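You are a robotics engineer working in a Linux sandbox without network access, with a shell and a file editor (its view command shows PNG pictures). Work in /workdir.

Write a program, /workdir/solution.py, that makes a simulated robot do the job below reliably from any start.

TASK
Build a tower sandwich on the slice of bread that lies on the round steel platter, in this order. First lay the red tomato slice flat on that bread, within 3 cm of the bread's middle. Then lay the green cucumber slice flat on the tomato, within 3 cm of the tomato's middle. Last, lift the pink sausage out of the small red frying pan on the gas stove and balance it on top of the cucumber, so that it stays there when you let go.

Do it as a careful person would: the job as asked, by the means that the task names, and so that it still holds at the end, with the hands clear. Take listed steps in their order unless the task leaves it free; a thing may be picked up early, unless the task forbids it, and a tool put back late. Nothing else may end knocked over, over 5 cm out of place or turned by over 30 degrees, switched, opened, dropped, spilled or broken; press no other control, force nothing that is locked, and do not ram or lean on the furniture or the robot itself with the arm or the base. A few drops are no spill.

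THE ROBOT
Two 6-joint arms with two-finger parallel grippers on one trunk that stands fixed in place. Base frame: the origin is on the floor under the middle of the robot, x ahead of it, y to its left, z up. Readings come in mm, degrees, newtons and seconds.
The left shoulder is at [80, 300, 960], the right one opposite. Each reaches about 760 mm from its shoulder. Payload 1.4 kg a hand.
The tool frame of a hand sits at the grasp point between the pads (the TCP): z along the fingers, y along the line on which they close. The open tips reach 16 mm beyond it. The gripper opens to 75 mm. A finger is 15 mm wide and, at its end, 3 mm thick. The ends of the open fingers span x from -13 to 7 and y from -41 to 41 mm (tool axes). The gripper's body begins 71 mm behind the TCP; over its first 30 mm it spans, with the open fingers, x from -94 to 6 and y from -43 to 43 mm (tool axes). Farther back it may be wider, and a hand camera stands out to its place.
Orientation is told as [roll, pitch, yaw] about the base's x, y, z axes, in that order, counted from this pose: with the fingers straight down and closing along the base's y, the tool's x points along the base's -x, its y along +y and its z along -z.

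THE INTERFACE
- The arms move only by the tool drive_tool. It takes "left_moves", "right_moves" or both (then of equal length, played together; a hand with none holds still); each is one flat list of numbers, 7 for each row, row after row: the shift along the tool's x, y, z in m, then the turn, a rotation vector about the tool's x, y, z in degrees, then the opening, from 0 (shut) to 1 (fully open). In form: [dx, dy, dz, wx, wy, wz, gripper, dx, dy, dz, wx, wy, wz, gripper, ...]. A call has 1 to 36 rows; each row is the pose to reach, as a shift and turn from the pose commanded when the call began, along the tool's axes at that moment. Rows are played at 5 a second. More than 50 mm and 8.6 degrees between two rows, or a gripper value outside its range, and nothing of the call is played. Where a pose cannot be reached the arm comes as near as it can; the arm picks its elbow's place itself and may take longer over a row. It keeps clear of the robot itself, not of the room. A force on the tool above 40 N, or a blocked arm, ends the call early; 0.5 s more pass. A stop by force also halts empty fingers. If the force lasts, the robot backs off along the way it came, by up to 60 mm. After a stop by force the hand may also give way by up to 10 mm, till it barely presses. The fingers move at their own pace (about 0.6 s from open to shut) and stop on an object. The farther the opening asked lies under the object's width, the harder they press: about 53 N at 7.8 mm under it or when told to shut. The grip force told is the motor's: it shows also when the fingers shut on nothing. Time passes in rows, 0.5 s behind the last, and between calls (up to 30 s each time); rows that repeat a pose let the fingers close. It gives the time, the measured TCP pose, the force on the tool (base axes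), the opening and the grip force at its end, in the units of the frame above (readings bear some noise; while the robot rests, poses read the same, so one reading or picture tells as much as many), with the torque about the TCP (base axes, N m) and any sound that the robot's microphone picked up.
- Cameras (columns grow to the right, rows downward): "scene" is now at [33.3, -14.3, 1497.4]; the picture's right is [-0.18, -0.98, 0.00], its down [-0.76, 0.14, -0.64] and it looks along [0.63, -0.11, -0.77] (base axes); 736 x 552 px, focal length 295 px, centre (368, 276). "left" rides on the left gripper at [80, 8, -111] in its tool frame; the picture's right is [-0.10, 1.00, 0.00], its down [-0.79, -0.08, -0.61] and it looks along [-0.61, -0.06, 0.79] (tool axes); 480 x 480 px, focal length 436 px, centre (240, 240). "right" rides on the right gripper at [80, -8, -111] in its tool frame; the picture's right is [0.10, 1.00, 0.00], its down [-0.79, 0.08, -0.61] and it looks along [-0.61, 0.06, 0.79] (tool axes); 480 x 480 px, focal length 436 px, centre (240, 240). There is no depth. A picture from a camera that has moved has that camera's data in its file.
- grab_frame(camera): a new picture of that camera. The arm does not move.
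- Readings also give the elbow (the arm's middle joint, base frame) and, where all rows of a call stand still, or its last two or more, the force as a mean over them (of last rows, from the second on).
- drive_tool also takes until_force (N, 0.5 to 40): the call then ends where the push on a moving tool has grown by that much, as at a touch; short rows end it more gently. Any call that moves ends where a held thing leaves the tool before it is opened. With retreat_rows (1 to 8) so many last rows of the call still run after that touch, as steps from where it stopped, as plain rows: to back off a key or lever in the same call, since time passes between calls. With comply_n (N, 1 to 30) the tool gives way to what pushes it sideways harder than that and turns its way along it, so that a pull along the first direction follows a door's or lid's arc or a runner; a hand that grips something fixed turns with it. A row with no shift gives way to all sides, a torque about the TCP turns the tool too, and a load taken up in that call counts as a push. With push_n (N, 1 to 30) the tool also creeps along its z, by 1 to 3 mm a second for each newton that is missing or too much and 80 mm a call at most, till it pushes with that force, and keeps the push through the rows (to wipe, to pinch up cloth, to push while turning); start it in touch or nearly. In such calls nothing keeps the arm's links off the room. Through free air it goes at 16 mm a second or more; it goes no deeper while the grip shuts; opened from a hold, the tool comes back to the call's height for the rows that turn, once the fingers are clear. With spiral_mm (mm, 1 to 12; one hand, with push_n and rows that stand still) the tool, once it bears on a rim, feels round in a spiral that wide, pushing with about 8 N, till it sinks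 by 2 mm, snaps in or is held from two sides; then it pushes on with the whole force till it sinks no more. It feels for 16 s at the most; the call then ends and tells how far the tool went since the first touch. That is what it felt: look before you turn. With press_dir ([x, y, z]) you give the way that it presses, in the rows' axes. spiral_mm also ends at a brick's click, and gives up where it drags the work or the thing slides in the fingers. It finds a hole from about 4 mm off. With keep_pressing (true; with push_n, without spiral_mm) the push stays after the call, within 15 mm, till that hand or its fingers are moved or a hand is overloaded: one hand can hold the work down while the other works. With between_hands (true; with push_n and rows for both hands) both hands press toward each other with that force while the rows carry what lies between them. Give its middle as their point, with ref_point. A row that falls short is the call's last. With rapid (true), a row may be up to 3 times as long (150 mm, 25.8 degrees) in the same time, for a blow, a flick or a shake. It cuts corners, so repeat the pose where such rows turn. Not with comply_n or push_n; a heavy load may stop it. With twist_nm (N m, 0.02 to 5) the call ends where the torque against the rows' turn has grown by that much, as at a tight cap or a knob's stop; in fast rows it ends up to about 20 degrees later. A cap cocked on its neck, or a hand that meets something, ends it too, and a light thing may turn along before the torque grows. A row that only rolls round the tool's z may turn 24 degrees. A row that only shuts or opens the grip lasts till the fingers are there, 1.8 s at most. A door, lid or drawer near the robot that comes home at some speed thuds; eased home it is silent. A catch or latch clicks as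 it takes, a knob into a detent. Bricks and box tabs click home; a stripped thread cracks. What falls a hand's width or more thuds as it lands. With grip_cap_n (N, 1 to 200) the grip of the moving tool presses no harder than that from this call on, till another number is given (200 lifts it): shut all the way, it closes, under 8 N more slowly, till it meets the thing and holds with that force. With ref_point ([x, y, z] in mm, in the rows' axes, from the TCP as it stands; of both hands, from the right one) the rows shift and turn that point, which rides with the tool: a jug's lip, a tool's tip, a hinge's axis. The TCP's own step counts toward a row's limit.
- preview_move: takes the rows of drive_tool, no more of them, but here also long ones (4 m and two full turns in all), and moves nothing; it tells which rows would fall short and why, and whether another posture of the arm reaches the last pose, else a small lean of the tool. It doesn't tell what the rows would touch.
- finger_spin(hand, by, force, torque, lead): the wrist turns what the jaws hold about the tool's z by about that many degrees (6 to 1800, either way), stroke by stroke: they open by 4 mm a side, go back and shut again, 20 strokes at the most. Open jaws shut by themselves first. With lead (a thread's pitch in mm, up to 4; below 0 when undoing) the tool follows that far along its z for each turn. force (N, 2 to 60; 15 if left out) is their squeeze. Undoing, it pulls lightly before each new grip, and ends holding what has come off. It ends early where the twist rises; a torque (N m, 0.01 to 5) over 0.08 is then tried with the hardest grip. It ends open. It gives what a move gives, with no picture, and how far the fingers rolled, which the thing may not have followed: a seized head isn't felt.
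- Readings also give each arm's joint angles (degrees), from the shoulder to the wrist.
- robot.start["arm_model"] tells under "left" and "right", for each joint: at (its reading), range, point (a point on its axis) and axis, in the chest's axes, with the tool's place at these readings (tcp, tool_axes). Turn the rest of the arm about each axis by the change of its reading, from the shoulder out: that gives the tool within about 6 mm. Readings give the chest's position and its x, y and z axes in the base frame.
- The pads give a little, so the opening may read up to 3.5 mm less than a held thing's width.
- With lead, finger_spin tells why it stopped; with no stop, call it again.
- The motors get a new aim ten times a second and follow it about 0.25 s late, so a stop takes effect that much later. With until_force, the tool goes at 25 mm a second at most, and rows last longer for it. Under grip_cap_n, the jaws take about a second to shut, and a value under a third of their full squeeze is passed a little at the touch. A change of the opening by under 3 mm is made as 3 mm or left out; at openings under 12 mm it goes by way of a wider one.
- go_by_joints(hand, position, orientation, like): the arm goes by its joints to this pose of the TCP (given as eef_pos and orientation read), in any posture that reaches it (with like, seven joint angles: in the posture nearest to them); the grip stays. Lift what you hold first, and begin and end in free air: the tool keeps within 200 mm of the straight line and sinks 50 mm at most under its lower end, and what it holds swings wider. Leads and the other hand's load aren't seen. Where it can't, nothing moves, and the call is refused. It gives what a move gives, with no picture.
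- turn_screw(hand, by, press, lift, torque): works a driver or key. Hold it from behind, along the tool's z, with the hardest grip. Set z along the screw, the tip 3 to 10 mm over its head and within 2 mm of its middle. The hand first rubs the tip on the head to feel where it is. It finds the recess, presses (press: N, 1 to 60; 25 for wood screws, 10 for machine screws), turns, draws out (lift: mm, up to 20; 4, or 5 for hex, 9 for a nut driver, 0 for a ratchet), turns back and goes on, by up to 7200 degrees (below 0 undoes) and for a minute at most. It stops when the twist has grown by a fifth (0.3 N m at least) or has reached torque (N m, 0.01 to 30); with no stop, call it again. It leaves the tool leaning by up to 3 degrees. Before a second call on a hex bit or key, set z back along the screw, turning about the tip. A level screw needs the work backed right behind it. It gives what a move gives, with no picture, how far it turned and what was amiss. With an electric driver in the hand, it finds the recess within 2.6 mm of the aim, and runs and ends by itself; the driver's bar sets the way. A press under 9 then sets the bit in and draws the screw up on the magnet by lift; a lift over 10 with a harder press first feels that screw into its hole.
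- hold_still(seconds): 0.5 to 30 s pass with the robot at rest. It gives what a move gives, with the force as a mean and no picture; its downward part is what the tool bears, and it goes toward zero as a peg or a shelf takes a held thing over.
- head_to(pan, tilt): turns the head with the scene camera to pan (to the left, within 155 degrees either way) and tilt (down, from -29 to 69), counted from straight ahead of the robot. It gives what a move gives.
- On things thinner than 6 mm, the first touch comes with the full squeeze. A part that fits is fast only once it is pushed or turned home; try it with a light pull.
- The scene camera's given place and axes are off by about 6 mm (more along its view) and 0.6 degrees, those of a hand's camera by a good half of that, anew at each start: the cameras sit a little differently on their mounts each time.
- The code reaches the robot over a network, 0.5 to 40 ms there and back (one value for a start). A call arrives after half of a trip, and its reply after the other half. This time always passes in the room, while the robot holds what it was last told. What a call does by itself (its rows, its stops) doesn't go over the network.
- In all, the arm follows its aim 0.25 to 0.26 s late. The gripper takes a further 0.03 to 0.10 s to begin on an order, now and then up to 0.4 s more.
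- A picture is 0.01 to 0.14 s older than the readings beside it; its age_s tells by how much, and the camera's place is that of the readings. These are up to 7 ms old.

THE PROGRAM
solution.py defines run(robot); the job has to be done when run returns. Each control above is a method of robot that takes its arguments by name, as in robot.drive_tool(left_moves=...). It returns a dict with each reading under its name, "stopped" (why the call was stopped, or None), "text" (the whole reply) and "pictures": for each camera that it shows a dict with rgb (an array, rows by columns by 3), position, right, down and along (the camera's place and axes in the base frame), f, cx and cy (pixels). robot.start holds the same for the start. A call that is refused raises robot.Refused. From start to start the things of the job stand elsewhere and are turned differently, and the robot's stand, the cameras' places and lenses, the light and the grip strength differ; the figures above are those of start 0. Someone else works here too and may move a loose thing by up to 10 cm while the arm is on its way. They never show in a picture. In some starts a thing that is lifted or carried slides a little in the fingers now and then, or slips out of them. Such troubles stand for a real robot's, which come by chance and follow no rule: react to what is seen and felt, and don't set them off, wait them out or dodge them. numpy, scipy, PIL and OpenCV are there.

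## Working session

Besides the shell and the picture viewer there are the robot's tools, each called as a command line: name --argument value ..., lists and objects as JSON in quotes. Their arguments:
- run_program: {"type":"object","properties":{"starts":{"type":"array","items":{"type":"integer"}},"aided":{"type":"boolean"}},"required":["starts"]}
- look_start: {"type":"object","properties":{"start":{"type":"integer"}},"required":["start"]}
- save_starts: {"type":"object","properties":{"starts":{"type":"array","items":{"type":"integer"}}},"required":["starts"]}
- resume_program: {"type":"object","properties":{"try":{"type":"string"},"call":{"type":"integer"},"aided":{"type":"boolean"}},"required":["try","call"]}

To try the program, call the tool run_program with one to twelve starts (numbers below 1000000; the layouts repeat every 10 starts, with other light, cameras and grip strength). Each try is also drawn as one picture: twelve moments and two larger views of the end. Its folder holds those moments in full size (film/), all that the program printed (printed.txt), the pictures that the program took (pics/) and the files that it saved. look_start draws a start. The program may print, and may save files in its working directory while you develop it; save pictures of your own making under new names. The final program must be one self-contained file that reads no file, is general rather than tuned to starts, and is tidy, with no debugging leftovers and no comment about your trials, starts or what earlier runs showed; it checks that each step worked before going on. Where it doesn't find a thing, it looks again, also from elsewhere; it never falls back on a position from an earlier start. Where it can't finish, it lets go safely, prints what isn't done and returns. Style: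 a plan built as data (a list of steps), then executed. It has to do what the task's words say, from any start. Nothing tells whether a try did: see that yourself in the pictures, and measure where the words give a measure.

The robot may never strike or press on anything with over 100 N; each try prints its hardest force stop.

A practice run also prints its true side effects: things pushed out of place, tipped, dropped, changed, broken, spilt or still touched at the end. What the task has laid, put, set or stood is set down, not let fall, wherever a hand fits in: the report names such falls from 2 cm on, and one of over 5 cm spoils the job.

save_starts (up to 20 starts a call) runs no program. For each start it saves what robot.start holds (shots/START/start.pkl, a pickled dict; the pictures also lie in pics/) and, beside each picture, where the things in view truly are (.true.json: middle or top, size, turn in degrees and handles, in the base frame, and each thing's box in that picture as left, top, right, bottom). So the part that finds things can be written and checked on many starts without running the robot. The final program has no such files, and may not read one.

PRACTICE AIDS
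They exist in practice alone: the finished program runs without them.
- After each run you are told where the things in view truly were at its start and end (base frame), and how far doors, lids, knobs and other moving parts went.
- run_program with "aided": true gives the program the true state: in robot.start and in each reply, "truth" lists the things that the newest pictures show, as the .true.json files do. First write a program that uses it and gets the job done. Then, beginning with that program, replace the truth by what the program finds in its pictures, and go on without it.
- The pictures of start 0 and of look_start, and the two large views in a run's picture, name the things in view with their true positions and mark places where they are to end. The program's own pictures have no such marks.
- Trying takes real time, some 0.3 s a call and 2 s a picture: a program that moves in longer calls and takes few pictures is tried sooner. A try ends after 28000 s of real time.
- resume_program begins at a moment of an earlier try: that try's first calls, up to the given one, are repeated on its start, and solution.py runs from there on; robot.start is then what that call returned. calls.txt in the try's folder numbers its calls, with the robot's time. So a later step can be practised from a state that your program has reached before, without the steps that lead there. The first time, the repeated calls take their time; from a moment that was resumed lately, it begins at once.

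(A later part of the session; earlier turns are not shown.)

View /workdir/view/g0.png

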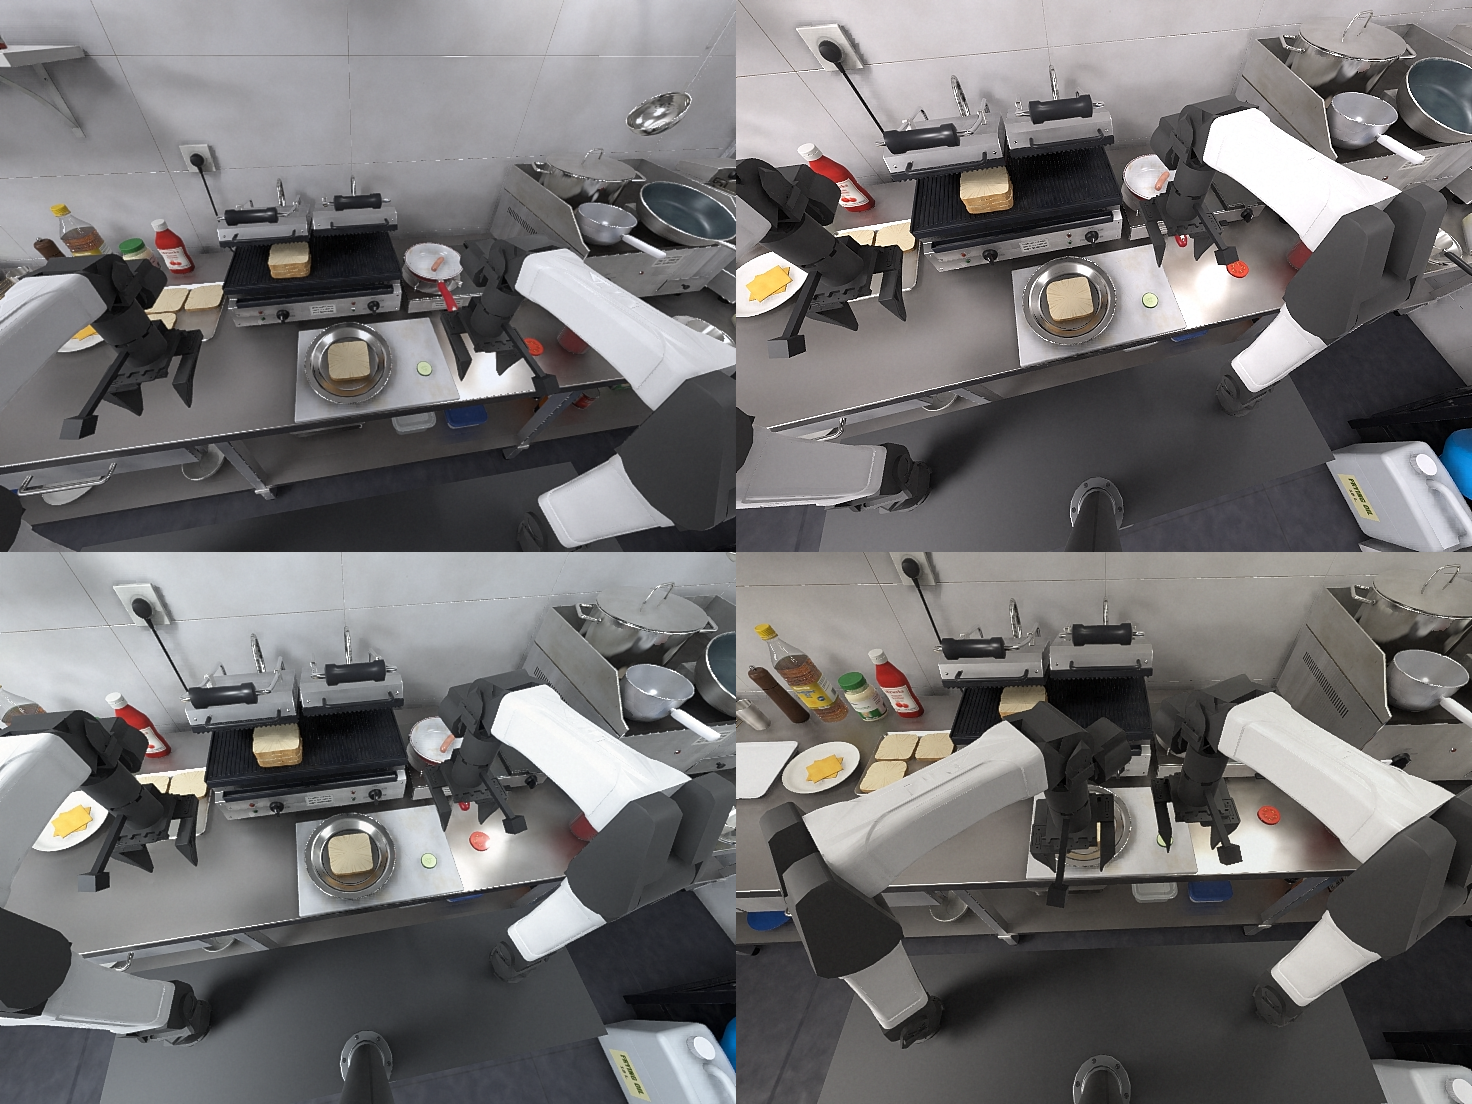

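View /workdir/view/g1.png

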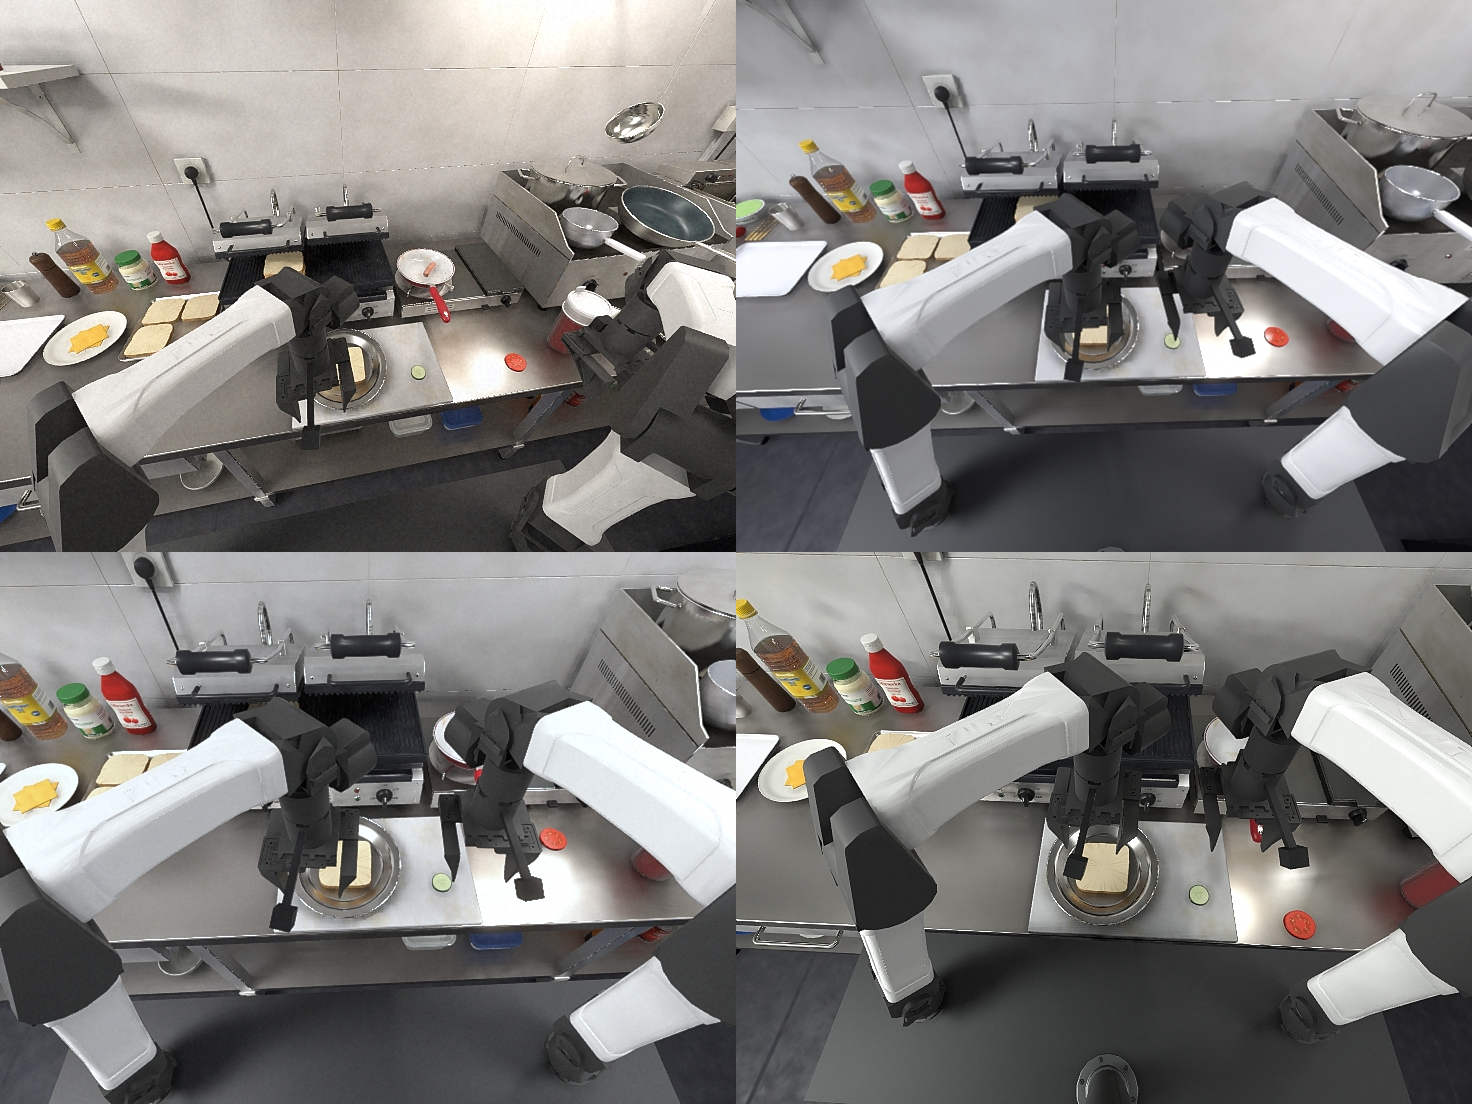

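```bash
cd /workdir; mkdir -p dev; cat > dev/base.py <<'EOF'
import numpy as np, pickle, time
from scipy.spatial.transform import Rotation as Rot
from scipy.optimize import least_squares
R0 = np.diag([-1.0, 1.0, -1.0])
def rot_of(rpy): return Rot.from_euler('xyz', rpy, degrees=True).as_matrix() @ R0
def rpy_of(R): return Rot.from_matrix(R @ R0.T).as_euler('xyz', degrees=True)
def rv(v): return Rot.from_rotvec(v).as_matrix()
class Kin:
    def __init__(s, start, hand):
        m = start['arm_model'][hand]
        s.idx=[0,1,3,4,5,6]
        s.at=np.array(m['at'])[s.idx]; s.rng=np.array(m['range'])[s.idx]
        C=np.array(start['chest axes']).T; c=np.array(start['chest position'])
        s.pt=np.array(m['point'])[s.idx]@C.T+c; s.ax=np.array(m['axis'])[s.idx]@C.T
        s.ax/=np.linalg.norm(s.ax,axis=1)[:,None]
        s.tcp=C@np.array(m['tcp'])+c; s.R=Rot.from_matrix(C@np.array(m['tool_axes']).T).as_matrix()
    def fk(s,q,full=False):
        R=np.eye(3); t=np.zeros(3); pts=[]; axs=[]
        for p,a,d in zip(s.pt,s.ax,np.radians(np.asarray(q)-s.at)):
            pts.append(R@p+t); axs.append(R@a)
            Q=rv(a*d); t=t+R@(p-Q@p); R=R@Q
        if full: return R@s.tcp+t,R@s.R,np.array(pts),np.array(axs)
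        return R@s.tcp+t,R@s.R
    def ik(s,p,R,q0=None):
        q=np.array(s.at if q0 is None else q0,float)
        for i in range(60):
            P,Q,pts,axs=s.fk(q,True)
            e=np.r_[p-P,200*Rot.from_matrix(R@Q.T).as_rotvec()]
            if np.linalg.norm(e)<0.05: break
            J=np.vstack([np.cross(axs,P-pts).T,200*axs.T])
            dq=np.degrees(np.linalg.solve(J.T@J+100*np.eye(6),J.T@e))
            dq*=min(1,20/np.abs(dq).max())
            q=np.clip(q+dq,s.rng[:,0],s.rng[:,1])
        return q,np.linalg.norm(e)
class Hand:
    def __init__(s,robot,name,log):
        s.r=robot; s.n=name; s.log=log; s.last=robot.start
        s.p=np.array(robot.start[name+'_eef_pos']); s.R=rot_of(robot.start[name+'_orientation']); s.g=1.0
    def rows(s,p,R,g,step=40,turn=7):
        d=s.R.T@(p-s.p); w=Rot.from_matrix(s.R.T@R).as_rotvec(degrees=True)
        n=max(1,int(np.ceil(max(np.linalg.norm(d)/step,np.linalg.norm(w)/turn))))
        return [float(x) for k in range(1,n+1) for x in [*(d*k/n/1000),*(w*k/n),g]]
    def move(s,p=None,R=None,g=None,step=40,hold=0,**kw):
        p=s.p if p is None else np.array(p,float); R=s.R if R is None else R; g=s.g if g is None else g
        rows=s.rows(p,R,g,step); rows+=rows[-7:]*hold
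        r=s.r.drive_tool(**{s.n+'_moves':rows},**kw)
        s.p,s.R,s.g,s.last=p,R,g,r
        r['cmd']=(p,R); s.log.append(r)
        print(s.n,'cmd',p.round(1),rpy_of(R).round(1),'->',r[s.n+'_eef_pos'],r[s.n+'_orientation'],'F',r[s.n+'_ft_force'],'w',r[s.n+'_width'],'t',r['t'],r['stopped'],list(r.get('pictures',{})))
        return r
    def shot(s,cam=None):
        r=s.r.grab_frame(camera=cam or s.n); s.log.append(r); return r
EOF
cat > dev/e1.py <<'EOF'
def run(robot):
    log=[robot.start]
    L=Hand(robot,'left',log); H=Hand(robot,'right',log)
    T={t['name']:t for t in robot.start['truth']} if isinstance(robot.start['truth'],list) else robot.start['truth']
    print(T)
    r=L.move([250,400,1050],rot_of([0,0,20])); print(r['text'])
    r=H.move([200,-520,1050],rot_of([0,0,-40])); 
    r=H.shot('scene'); print(r['text'])
    r=robot.head_to(pan=-20,tilt=50); log.append(r); print(r['text'], list(r.get('pictures',{})))
    for p,o in [([400,-450,950],[0,0,0]),([420,-520,900],[0,0,-20]),([420,-220,950],[0,0,0]),([420,-220,880],[0,0,0]),([420,-60,950],[0,0,30]),([520,-300,1050],[0,-20,0]),([620,-330,1050],[0,-40,0]),([660,-330,1020],[0,-45,0]),([600,-280,1030],[0,-40,-40])]:
        r=H.move(p,rot_of(o),hold=2)
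        if 'right' not in r.get('pictures',{}): H.shot()
    H.shot('scene')
    pickle.dump(log,open('log.pkl','wb'))
EOF
cat dev/base.py dev/e1.py > solution.py
cd dev; python3 -c "
from base import *
s=pickle.load(open('../shots/0/start.pkl','rb'))
K=Kin(s,'right')
for p,o in [([200,-520,1050],[0,0,-40]),([400,-450,950],[0,0,0]),([420,-520,900],[0,0,-20]),([420,-220,950],[0,0,0]),([420,-220,880],[0,0,0]),([420,-60,950],[0,0,30]),([520,-300,1050],[0,-20,0]),([620,-330,1050],[0,-40,0]),([660,-330,1020],[0,-45,0]),([600,-280,1030],[0,-40,-40]),([452,-552,817],[0,0,-30]),([452,-552,817],[0,0,60]),([468,-27,850],[0,0,30]),([468,-27,850],[0,-10,30])]:
    q,e=K.ik(np.array(p,float),rot_of(o)); print(p,o,q.round(0),round(e,1))
"
```

```text
[200, -520, 1050] [0, 0, -40] [-55.   9.  79.  88.  90. -15.] 24.3
[400, -450, 950] [0, 0, 0] [-21.  32.  70.  78.  90. -21.] 0.0
[420, -520, 900] [0, 0, -20] [-30.  47.  57.  76.  90. -10.] 0.0
[420, -220, 950] [0, 0, 0] [11. 32. 70. 78. 90. 11.] 0.0
[420, -220, 880] [0, 0, 0] [11. 34. 83. 63. 90. 11.] 0.0
[420, -60, 950] [0, 0, 30] [33. 56. 28. 88. 90.  3.] 44.2
[520, -300, 1050] [0, -20, 0] [ 0. 49. 16. 88. 90.  0.] 37.3
[620, -330, 1050] [0, -40, 0] [-3. 54. 14. 72. 88. -3.] 1.1
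[660, -330, 1020] [0, -45, 0] [-3. 54. 25. 56. 88. -2.] 0.0
[600, -280, 1030] [0, -40, -40] [  8.  56.  14.  80. 118.  40.] 2.9
[452, -552, 817] [0, 0, -30] [-32.  65.  43.  73.  90.  -2.] 0.0
[452, -552, 817] [0, 0, 60] [-27.  51.  69.  60.  90. -87.] 0.0
[468, -27, 850] [0, 0, 30] [33. 69. 28. 81. 90.  3.] 22.4
[468, -27, 850] [0, -10, 30] [34. 57. 49. 64. 91.  4.] 0.0
```

```bash
cd /workdir; cat > dev/e1.py <<'EOF'
def run(robot):
    log=[robot.start]
    L=Hand(robot,'left',log); H=Hand(robot,'right',log)
    print(robot.start['truth'])
    r=L.move([250,400,1030],rot_of([0,0,20])); print(r['text'])
    r=H.move([220,-520,1020],rot_of([0,-10,-50])); 
    r=H.shot('scene'); print(r['text'])
    r=robot.head_to(pan=-20,tilt=50); log.append(r); print(r['text'], list(r.get('pictures',{})))
    for p,o in [([380,-500,950],[0,0,-25]),([420,-530,880],[0,0,-30]),([400,-400,950],[0,0,-15]),([400,-220,950],[0,0,10]),([420,-220,870],[0,0,10]),([430,-60,930],[0,-15,30]),([480,-300,1040],[0,-25,0]),([600,-330,1050],[0,-40,0]),([660,-330,1020],[0,-45,0]),([600,-280,1030],[0,-45,-30])]:
        r=H.move(p,rot_of(o),hold=2)
        if 'right' not in r.get('pictures',{}): H.shot()
    H.shot('scene')
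    pickle.dump(log,open('log.pkl','wb'))
EOF
cat dev/base.py dev/e1.py > solution.py
```

```text
(no output)
```

run_program --starts '[1]' --aided true

```text
start 1: the program ran to its end; ended at 23 s after 25 calls; force stops 0; side effects: none; picture: runs/002_start1/film.png
truly, at the start (base frame, mm): slice of tomato middle [452.0, -552.0, 804.0], turned 112.0 degrees; slice of bread middle [468.0, -27.0, 824.0]; slice of cucumber middle [420.0, -220.0, 817.0], turned 180.0 degrees; sausage middle [738.0, -348.0, 903.0]; chopping board middle [463.0, -88.0, 807.0], turned 180.0 degrees; steel platter middle [468.0, -25.0, 825.0], turned 180.0 degrees; left press dial middle [611.0, 150.0, 864.0], turned to 0.0 degrees (shut 0.0, open 240.0); right press dial middle [611.0, -115.0, 864.0], turned to 0.0 degrees (shut 0.0, open 240.0); drip tray middle [629.0, 46.0, 915.0], turned 180.0 degrees; red frying pan middle [651.0, -320.0, 920.0], turned 174.0 degrees
truly, at the end (base frame, mm): slice of bread middle [468.0, -27.0, 824.0]; slice of cucumber middle [420.0, -220.0, 817.0], turned 180.0 degrees; sausage middle [738.0, -348.0, 903.0]; red frying pan middle [651.0, -320.0, 920.0], turned 174.0 degrees; right press dial middle [611.0, -115.0, 864.0], turned to 0.0 degrees (shut 0.0, open 240.0); gas stove middle [751.0, -429.0, 844.0], turned 180.0 degrees; cartridge lever middle [605.0, -507.0, 828.0], slid to 30.0 (shut 0.0, open 30.0); right press lid middle [820.0, -78.0, 1058.0], turned to 20.5 degrees (shut 0.0, open 42.0); chopping board middle [463.0, -88.0, 807.0], turned 180.0 degrees; drip tray middle [629.0, 46.0, 915.0], turned 180.0 degrees; steel platter middle [468.0, -25.0, 825.0], turned 180.0 degrees; cartridge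 cover middle [750.0, -571.0, 883.0], turned to -0.0 degrees (shut 0.0, open 92.0); slice of bread middle [718.0, 113.0, 1004.0]; slice of bread middle [719.0, 114.0, 991.0]; slice of bread middle [719.0, 113.0, 979.0]; slice of bread middle [719.0, 113.0, 966.0]
truly, parts that move: left press dial turns from 0 (shut) to 240 (open) degrees: 0 at the start, 0 to 0 on the way, 0 at the end; right press dial turns from 0 (shut) to 240 (open) degrees: 0 at the start, 0 to 0 on the way, 0 at the end; stove knob turns from 0 (shut) to 150 (open) degrees: 0 at the start, 0 to 0 on the way, 0 at the end; cartridge lever slides from 0 (shut) to 30 (open) mm: 30 at the start, 30 to 30 on the way, 30 at the end; griddle dial turns from 0 (shut) to 240 (open) degrees: 0 at the start, 0 to 0 on the way, 0 at the end; cartridge cover turns from 0 (shut) to 92 (open) degrees: -0 at the start, -0 to -0 on the way, -0 at the end; right press lid turns from 0 (shut) to 42 (open) degrees: 20.5 at the start, 20.5 to 20.5 on the way, 20.5 at the end
right_width: 75.1
right_gripper_force: 0.1
right_joint angles: [6.8, 1.4, 0.0, 95.6, 83.1, 89.6, 6.9]
right_elbow: [85.9, -297.0, 1224.0]
left joints allow a turn about the tool's z of: [80.0, -100.0]
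chest position: [0.1, 0.0, 960.0]
chest axes: [[1.0, 0.0, 0.0], [0.0, 1.0, 0.0], [0.0, 0.0, 1.0]]
head pan, tilt: [-7.9, 41.3]
right cmd [ 220. -520. 1020.] [  0. -10. -50.] -> [216.7, -517.6, 1019.3] [-0.3, -9.4, -50.1] F [-1.3, 3.8, -3.3] w 75.1 t 3.3 None []
taken
t: 4.5
left_eef_pos: [251.4, 399.7, 1028.6]
left_orientation: [0.0, 0.5, 20.1]
left_ft_force: [-1.7, -0.9, -2.5]
left_torque: [0.01, -0.04, 0.0]
left_width: 75.1
left_gripper_force: 0.0
left_joint angles: [-26.3, -1.4, 0.0, 95.0, 86.9, 90.0, -6.1]
left_elbow: [72.2, 306.0, 1224.1]
right_eef_pos: [216.8, -518.5, 1020.0]
right_orientation: [-0.3, -9.7, -50.1]
right_ft_force: [-1.1, 2.0, -0.6]
right_torque: [0.01, 0.09, -0.02]
right_width: 75.1
right_gripper_force: 0.1
right_joint angles: [-53.9, 0.7, 0.0, 93.9, 75.8, 89.7, -3.7]
right_elbow: [74.0, -318.9, 1224.1]
chest position: [0.1, 0.0, 960.0]
chest axes: [[1.0, 0.0, 0.0], [0.0, 1.0, 0.0], [0.0, 0.0, 1.0]]
head pan, tilt: [-20.0, 50.0] []
right cmd [ 380. -500.  950.] [  0.   0. -25.] -> [378.3, -500.7, 952.7] [0.1, -0.4, -25.3] F [-5.0, 3.2, -1.7] w 75.1 t 6.5 None []
right cmd [ 420. -530.  880.] [  0.   0. -30.] -> [422.1, -529.5, 882.3] [0.0, -0.2, -29.7] F [-6.0, 3.8, -1.1] w 75.1 t 8.0 None []
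right cmd [ 400. -400.  950.] [  0.   0. -15.] -> [401.3, -400.5, 944.7] [0.1, 0.4, -14.6] F [5.4, -0.1, -0.4] w 75.1 t 9.8 None []
right cmd [ 400. -220.  950.] [ 0.  0. 10.] -> [398.7, -220.3, 953.9] [0.5, -0.7, 10.4] F [-4.6, -1.7, -0.3] w 75.1 t 11.8 None []
right cmd [ 420. -220.  870.] [ 0.  0. 10.] -> [419.4, -218.6, 876.4] [0.5, -0.7, 9.9] F [-0.2, 0.0, 2.1] w 75.1 t 13.3 None []
right cmd [430. -60. 930.] [  0. -15.  30.] -> [429.5, -59.9, 932.7] [0.3, -15.4, 30.0] F [-2.8, -2.7, -1.0] w 75.1 t 15.3 None []
right cmd [ 480. -300. 1040.] [  0. -25.   0.] -> [481.2, -299.9, 1040.1] [-0.3, -25.0, -0.4] F [-3.1, 1.1, -1.6] w 75.1 t 17.7 None []
right cmd [ 600. -330. 1050.] [  0. -40.   0.] -> [597.8, -327.9, 1053.9] [-0.1, -39.9, -0.1] F [-6.4, 1.0, -2.6] w 75.1 t 19.5 None []
right cmd [ 660. -330. 1020.] [  0. -45.   0.] -> [661.7, -329.5, 1020.6] [-0.3, -45.0, 0.2] F [8.5, 0.2, 1.3] w 75.1 t 20.8 None []
right cmd [ 600. -280. 1030.] [ -0. -45. -30.] -> [601.5, -279.0, 1015.0] [-1.3, -43.4, -28.5] F [-1.8, -0.3, -3.8] w 75.1 t 22.8 None []
```

```bash
cd /workdir; ls runs/002_start1 runs/002_start1/pics | head -70; head -c 2500 runs/002_start1/calls.txt; sed -n 2,12p runs/002_start1/printed.txt | cut -c1-400; cat > dev/sheet.py <<'EOF'
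import sys,glob
from PIL import Image, ImageDraw
def sheet(files,out,cols=4,size=None):
    ims=[Image.open(f).convert('RGB') for f in files]
    if size: ims=[im.resize((size,int(size*im.height/im.width))) for im in ims]
    w=max(i.width for i in ims); h=max(i.height for i in ims)
    S=Image.new('RGB',(w*cols,h*((len(ims)+cols-1)//cols)))
    for k,(im,f) in enumerate(zip(ims,files)):
        ImageDraw.Draw(im).text((3,3),'/'.join(f.split('/')[-3:]).replace('/pics',''),fill=(255,255,0))
        S.paste(im,((k%cols)*w,(k//cols)*h))
    S.save(out)
if __name__=='__main__':
    sheet(sys.argv[4:],sys.argv[1],int(sys.argv[2]),int(sys.argv[3]) or None)
EOF
python3 dev/sheet.py view/a.png 4 0 $(ls runs/002_start1/pics/*right.png)
```

```text
runs/002_start1:
calls.txt
film
film.png
log.pkl
pics
printed.txt
solution.py

runs/002_start1/pics:
000_left.json
000_left.png
000_right.json
000_right.png
000_scene.json
000_scene.png
003_scene.json
003_scene.png
006_right.json
006_right.png
008_right.json
008_right.png
011_right.json
011_right.png
013_right.json
013_right.png
015_right.json
015_right.png
018_right.json
018_right.png
020_right.json
020_right.png
022_right.json
022_right.png
025_right.json
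025_right.png
027_right.json
027_right.png
028_scene.json
028_scene.png
1 1.2 s drive_tool
2 3.3 s drive_tool
3 3.3 s grab_frame
4 4.5 s head_to
5 6.5 s drive_tool
6 6.5 s grab_frame
7 8.0 s drive_tool
8 8.1 s grab_frame
9 9.8 s drive_tool
10 9.8 s grab_frame
11 11.8 s drive_tool
12 11.8 s grab_frame
13 13.3 s drive_tool
14 13.4 s grab_frame
15 15.3 s drive_tool
16 15.3 s grab_frame
17 17.7 s drive_tool
18 17.7 s grab_frame
19 19.5 s drive_tool
20 19.5 s grab_frame
21 20.8 s drive_tool
22 20.9 s grab_frame
23 22.8 s drive_tool
24 22.8 s grab_frame
25 22.9 s grab_frame
left cmd [ 250.  400. 1030.] [ 0.  0. 20.] -> [251.4, 399.2, 1028.5] [-0.1, 0.6, 20.1] F [-3.1, -1.9, -4.2] w 75.1 t 1.2 None []
t: 1.2
left_eef_pos: [251.4, 399.2, 1028.5]
left_orientation: [-0.1, 0.6, 20.1]
left_ft_force: [-3.1, -1.9, -4.2]
left_torque: [0.08, -0.08, -0.04]
left_width: 75.1
left_gripper_force: 0.0
left_joint angles: [-26.2, -1.4, 0.0, 95.0, 87.0, 90.0, -6.1]
left_elbow: [72.2, 306.0, 1224.1]
right_eef_pos: [290.7, -265.8, 1013.7]
```

View /workdir/view/a.png

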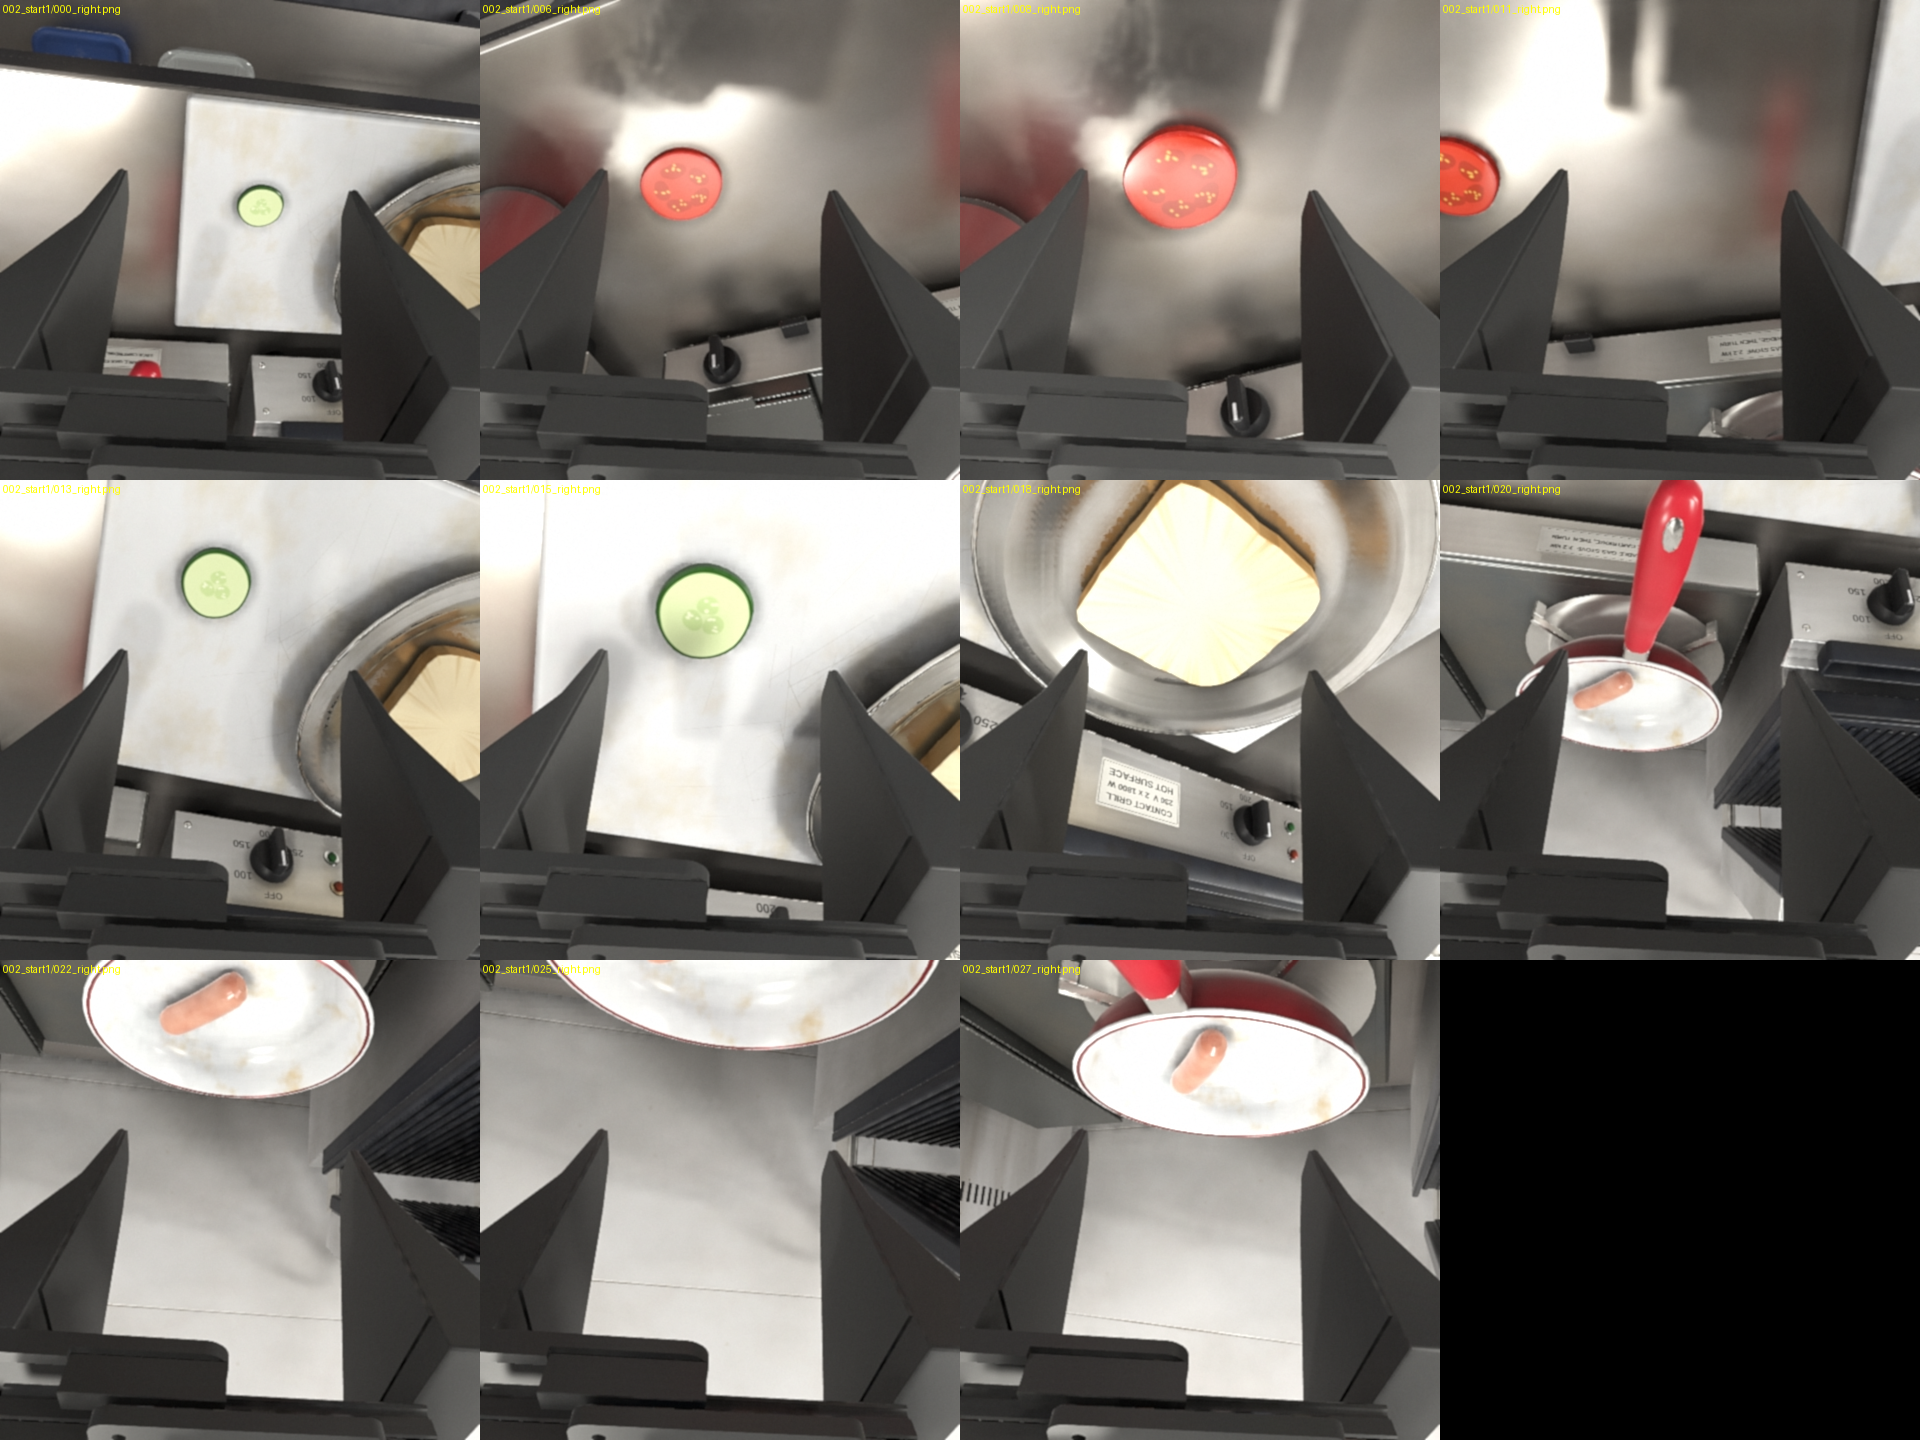

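```bash
cd /workdir/dev; cat > a1.py <<'EOF'
from base import *
import sys
log=pickle.load(open(sys.argv[1],'rb'))
def proj(p,X):
    d=np.asarray(X,float)-p['position']; z=d@p['along']
    return np.array([p['cx']+p['f']*(d@p['right'])/z,p['cy']+p['f']*(d@p['down'])/z]).T
for r in log:
    for c,p in r.get('pictures',{}).items():
        if c=='left': continue
        print(c,r['right_eef_pos'],r['right_orientation'])
        tr=r['truth']
        for t in (tr if isinstance(tr,list) else tr['things']):
            b=t.get('box') or t.get('boxes',{}).get(c)
            if b and t['name'] in('slice of tomato','slice of cucumber','sausage','slice of bread','stove knob','right press dial'):
                u=proj(p,t['centre']); m=np.array([b[0]+b[2],b[1]+b[3]])/2
                print('   ',t['name'],b,u.round(1),(m-u).round(1), 'deg',np.degrees((m-u)/p['f']).round(1))
print(log[-2]['truth'])
EOF
python3 a1.py ../runs/002_start1/log.pkl | cut -c1-1500
```

```text
scene [290.6, -265.8, 1013.7] [0.4, 0.0, 0.0]
right [290.6, -265.8, 1013.7] [0.4, 0.0, 0.0]Traceback (most recent call last):
  File "/workdir/dev/a1.py", line 10, in <module>
    print(c,r['right_eef_pos'],r['right_orientation'])
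            ~^^^^^^^^^^^^^^^^^
KeyError: 'right_eef_pos'
```

```bash
cd /workdir; python3 -c "
from PIL import Image
a=Image.open('runs/002_start1/pics/003_scene.png').crop((280,200,680,440)).resize((1200,720),Image.LANCZOS)
b=Image.open('runs/002_start1/pics/028_scene.png').crop((200,60,600,360)).resize((960,720),Image.LANCZOS)
S=Image.new('RGB',(2160,720)); S.paste(a,(0,0)); S.paste(b,(1200,0)); S.save('view/a.png')"
```

```text
(no output)
```

View /workdir/view/a.png

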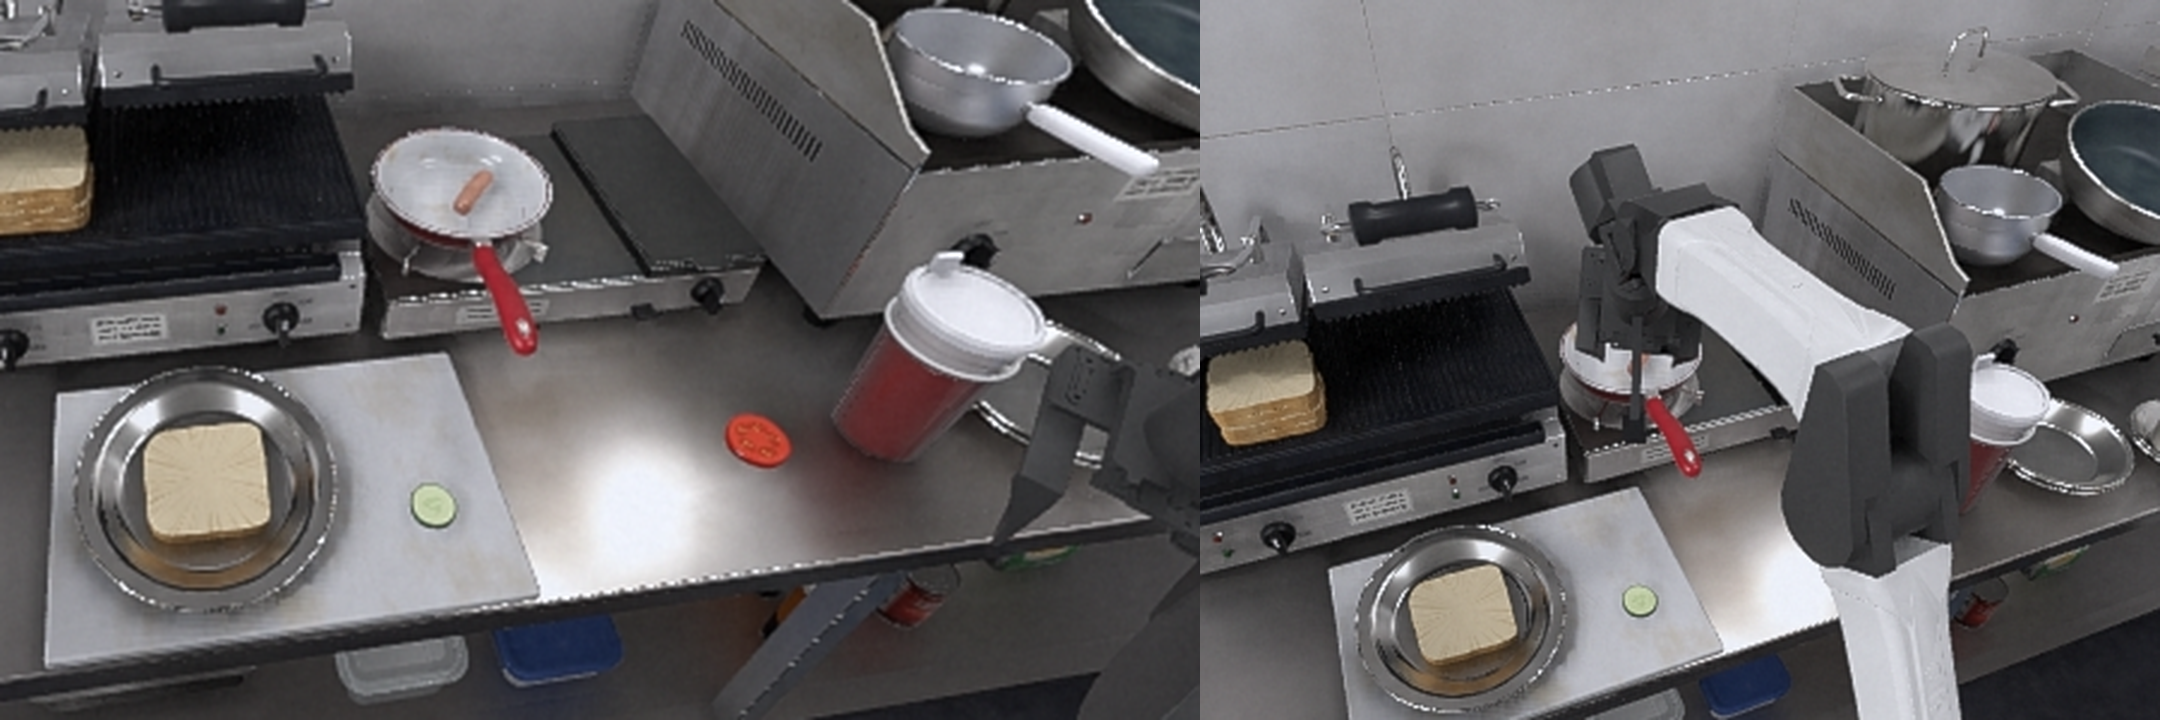

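```bash
cd /workdir/dev; python3 -c "
import pickle
log=pickle.load(open('../runs/002_start1/log.pkl','rb'))
print(log[5].keys()); print(log[6].keys()); print(log[6]['text']); print(log[6]['truth']); print({k:v for k,v in log[6]['pictures']['right'].items() if k!='rgb'})
print(log[5]['text'])
print(log[4]['text'][:200])
" | cut -c1-1800; cat ../runs/002_start1/pics/006_right.json
```

```text
dict_keys(['stopped', 'text', 't', 'left_eef_pos', 'left_orientation', 'left_ft_force', 'left_mean force', 'left_torque', 'left_width', 'left_gripper_force', 'left_joint angles', 'left_elbow', 'right_eef_pos', 'right_orientation', 'right_ft_force', 'right_mean force', 'right_torque', 'right_width', 'right_gripper_force', 'right_joint angles', 'right_elbow', "right joints allow a turn about the tool's z of", 'chest position', 'chest axes', 'head pan, tilt', 'truth', 'pictures', 'cmd'])
dict_keys(['stopped', 'text', 'taken', 'truth', 'pictures'])
taken
[{'name': 'slice of tomato', 'centre': [452.0, -552.0, 804.0], 'size': [58.0, 58.0, 8.0], 'yaw': 112.0, 'tilt': 0, 'foot_top_z': [800.0, 808.0]}, {'name': 'slice of bread', 'centre': [468.0, -27.0, 824.0], 'corners': [[419.0, -74.0, 827.0], [516.0, -75.0, 827.0], [514.0, 20.0, 824.0], [423.0, 21.0, 825.0]], 'top_z': 830.0}, {'name': 'slice of cucumber', 'centre': [420.0, -220.0, 817.0], 'size': [42.0, 42.0, 6.0], 'yaw': 180.0, 'tilt': 0, 'foot_top_z': [814.0, 820.0]}, {'name': 'sausage', 'centre': [738.0, -348.0, 903.0], 'corners': [[758.0, -378.0, 906.0], [768.0, -365.0, 902.0], [718.0, -320.0, 901.0], [706.0, -332.0, 906.0]], 'top_z': 914.0}, {'name': 'jug lid', 'centre': [452.0, -680.0, 980.0], 'size': [102.0, 102.0, 29.0], 'yaw': 180.0, 'tilt': 0, 'foot_top_z': [965.0, 994.0]}, {'name': 'drink jug', 'centre': [452.0, -680.0, 883.0],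 'size': [97.0, 95.0, 165.0], 'yaw': 180.0, 'tilt': 0, 'foot_top_z': [800.0, 965.0]}, {'name': 'cartridge lever', 'centre': [605.0, -507.0, 828.0], 'handles': [[604.0, -506.0, 828.0]], 'moves': 'slides', 'axis': [0.0, 0.0, -1.0], 'now': 30.0, 'shut_open': [0.0, 30.0]}, {'name': 'stove knob', 'centre': [604.0, -575.0, 846.0], 'handles': [[596.0, -575.0, 846.0]], 'moves': 'turns', 'axis': [1.0, 0.0, 0.0], 'pivot': [616.0, -575.0, 846.0], 'now': 0.0, 'shut_open': [0.0, 150.0]}, {'name': 'griddle dial', 'centre': [553.0, -795.0, 925.0], 'handles': [[544.0, -795.0, 925.0]], 'moves': 'turns', 'axis': [1.0, 0.0, 0.0], 'pivot': [564.0, -795.0, 925.0], 'now': 0.0, 'shut_open': [0.0, 240.0]}, {'name': 'milk pan', 'centre': [585.0, -760.0, 1077.0], 'size': [239.0, 131.0, 74.0], 'yaw': -176.0, 'tilt': 0, 'foot_top_z': [1040.0, 1114.0]}, {'name': 'red frying pan', 'centre': [651.0, -320.0, 920.0], 'size': [348.0, 181.0, 62.0], 'yaw': 174.0, 'tilt': 0,
{'position': array([ 301.2, -473.2, 1062.4]), 'right': array([0.3373, 0.9414, 0.0013]), 'down': array([ 0.7418, -0.2666,  0.6153]), 'along': array([ 0.5796, -0.2066, -0.7883]), 'f': 436.1, 'cx': 240.0, 'cy': 240.0, 'age_s': 0.045}
t: 6.5
left_eef_pos: [251.5, 399.7, 1028.7]
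left_orientation: [0.0, 0.5, 20.1]
left_ft_force: [-1.3, -2.1, -1.7]
left_mean force: [-0.67, -0.78, -2.33]
left_torque: [0.05, -0.02, 0.02]
left_width: 75.1
left_gripper_force: 0.0
left_joint angles: [-26.3, -1.4, 0.0, 94.9, 86.9, 90.0, -6.1]
left_elbow: [72.2, 306.0, 1224.1]
right_eef_pos: [378.3, -500.7, 952.7]
right_orientation: [0.1, -0.4, -25.3]
right_ft_force: [-5.0, 3.2, -1.7]
right_mean force: [-6.99, 4.42, -2.93]
right_torque: [0.0, -0.04, -0.07]
right_width: 75.1
right_gripper_force: 0.1
right_joint angles: [-31.5, 33.7, 0.0, 66.9, 79.0, 89.9, -6.2]
right_elbow: [202.2, -387.0, 1179.8]
right joints allow a turn about the tool's z of: [130.0, -110.0]
chest position: [0.1, 0.0, 960.0]
chest axes: [[1.0, 0.0, 0.0], [0.0, 1.0, 0.0], [0.0, 0.0, 1.0]]
head pan, tilt: [-20.0, 50.0]
t: 4.5
left_eef_pos: [251.4, 399.7, 1028.6]
left_orientation: [0.0, 0.5, 20.1]
left_ft_force: [-1.7, -0.9, -2.5]
left_torque: [0.01, -0.04, 0.0]
left_width: 75.1
left_gripper_force: 0.0
left_joint ang
{"position": [301.2, -473.2, 1062.4], "right": [0.3373, 0.9414, 0.0013], "down": [0.7418, -0.2666, 0.6153], "along": [0.5796, -0.2066, -0.7883], "f": 436.1, "cx": 240.0, "cy": 240.0, "age_s": 0.045}
```

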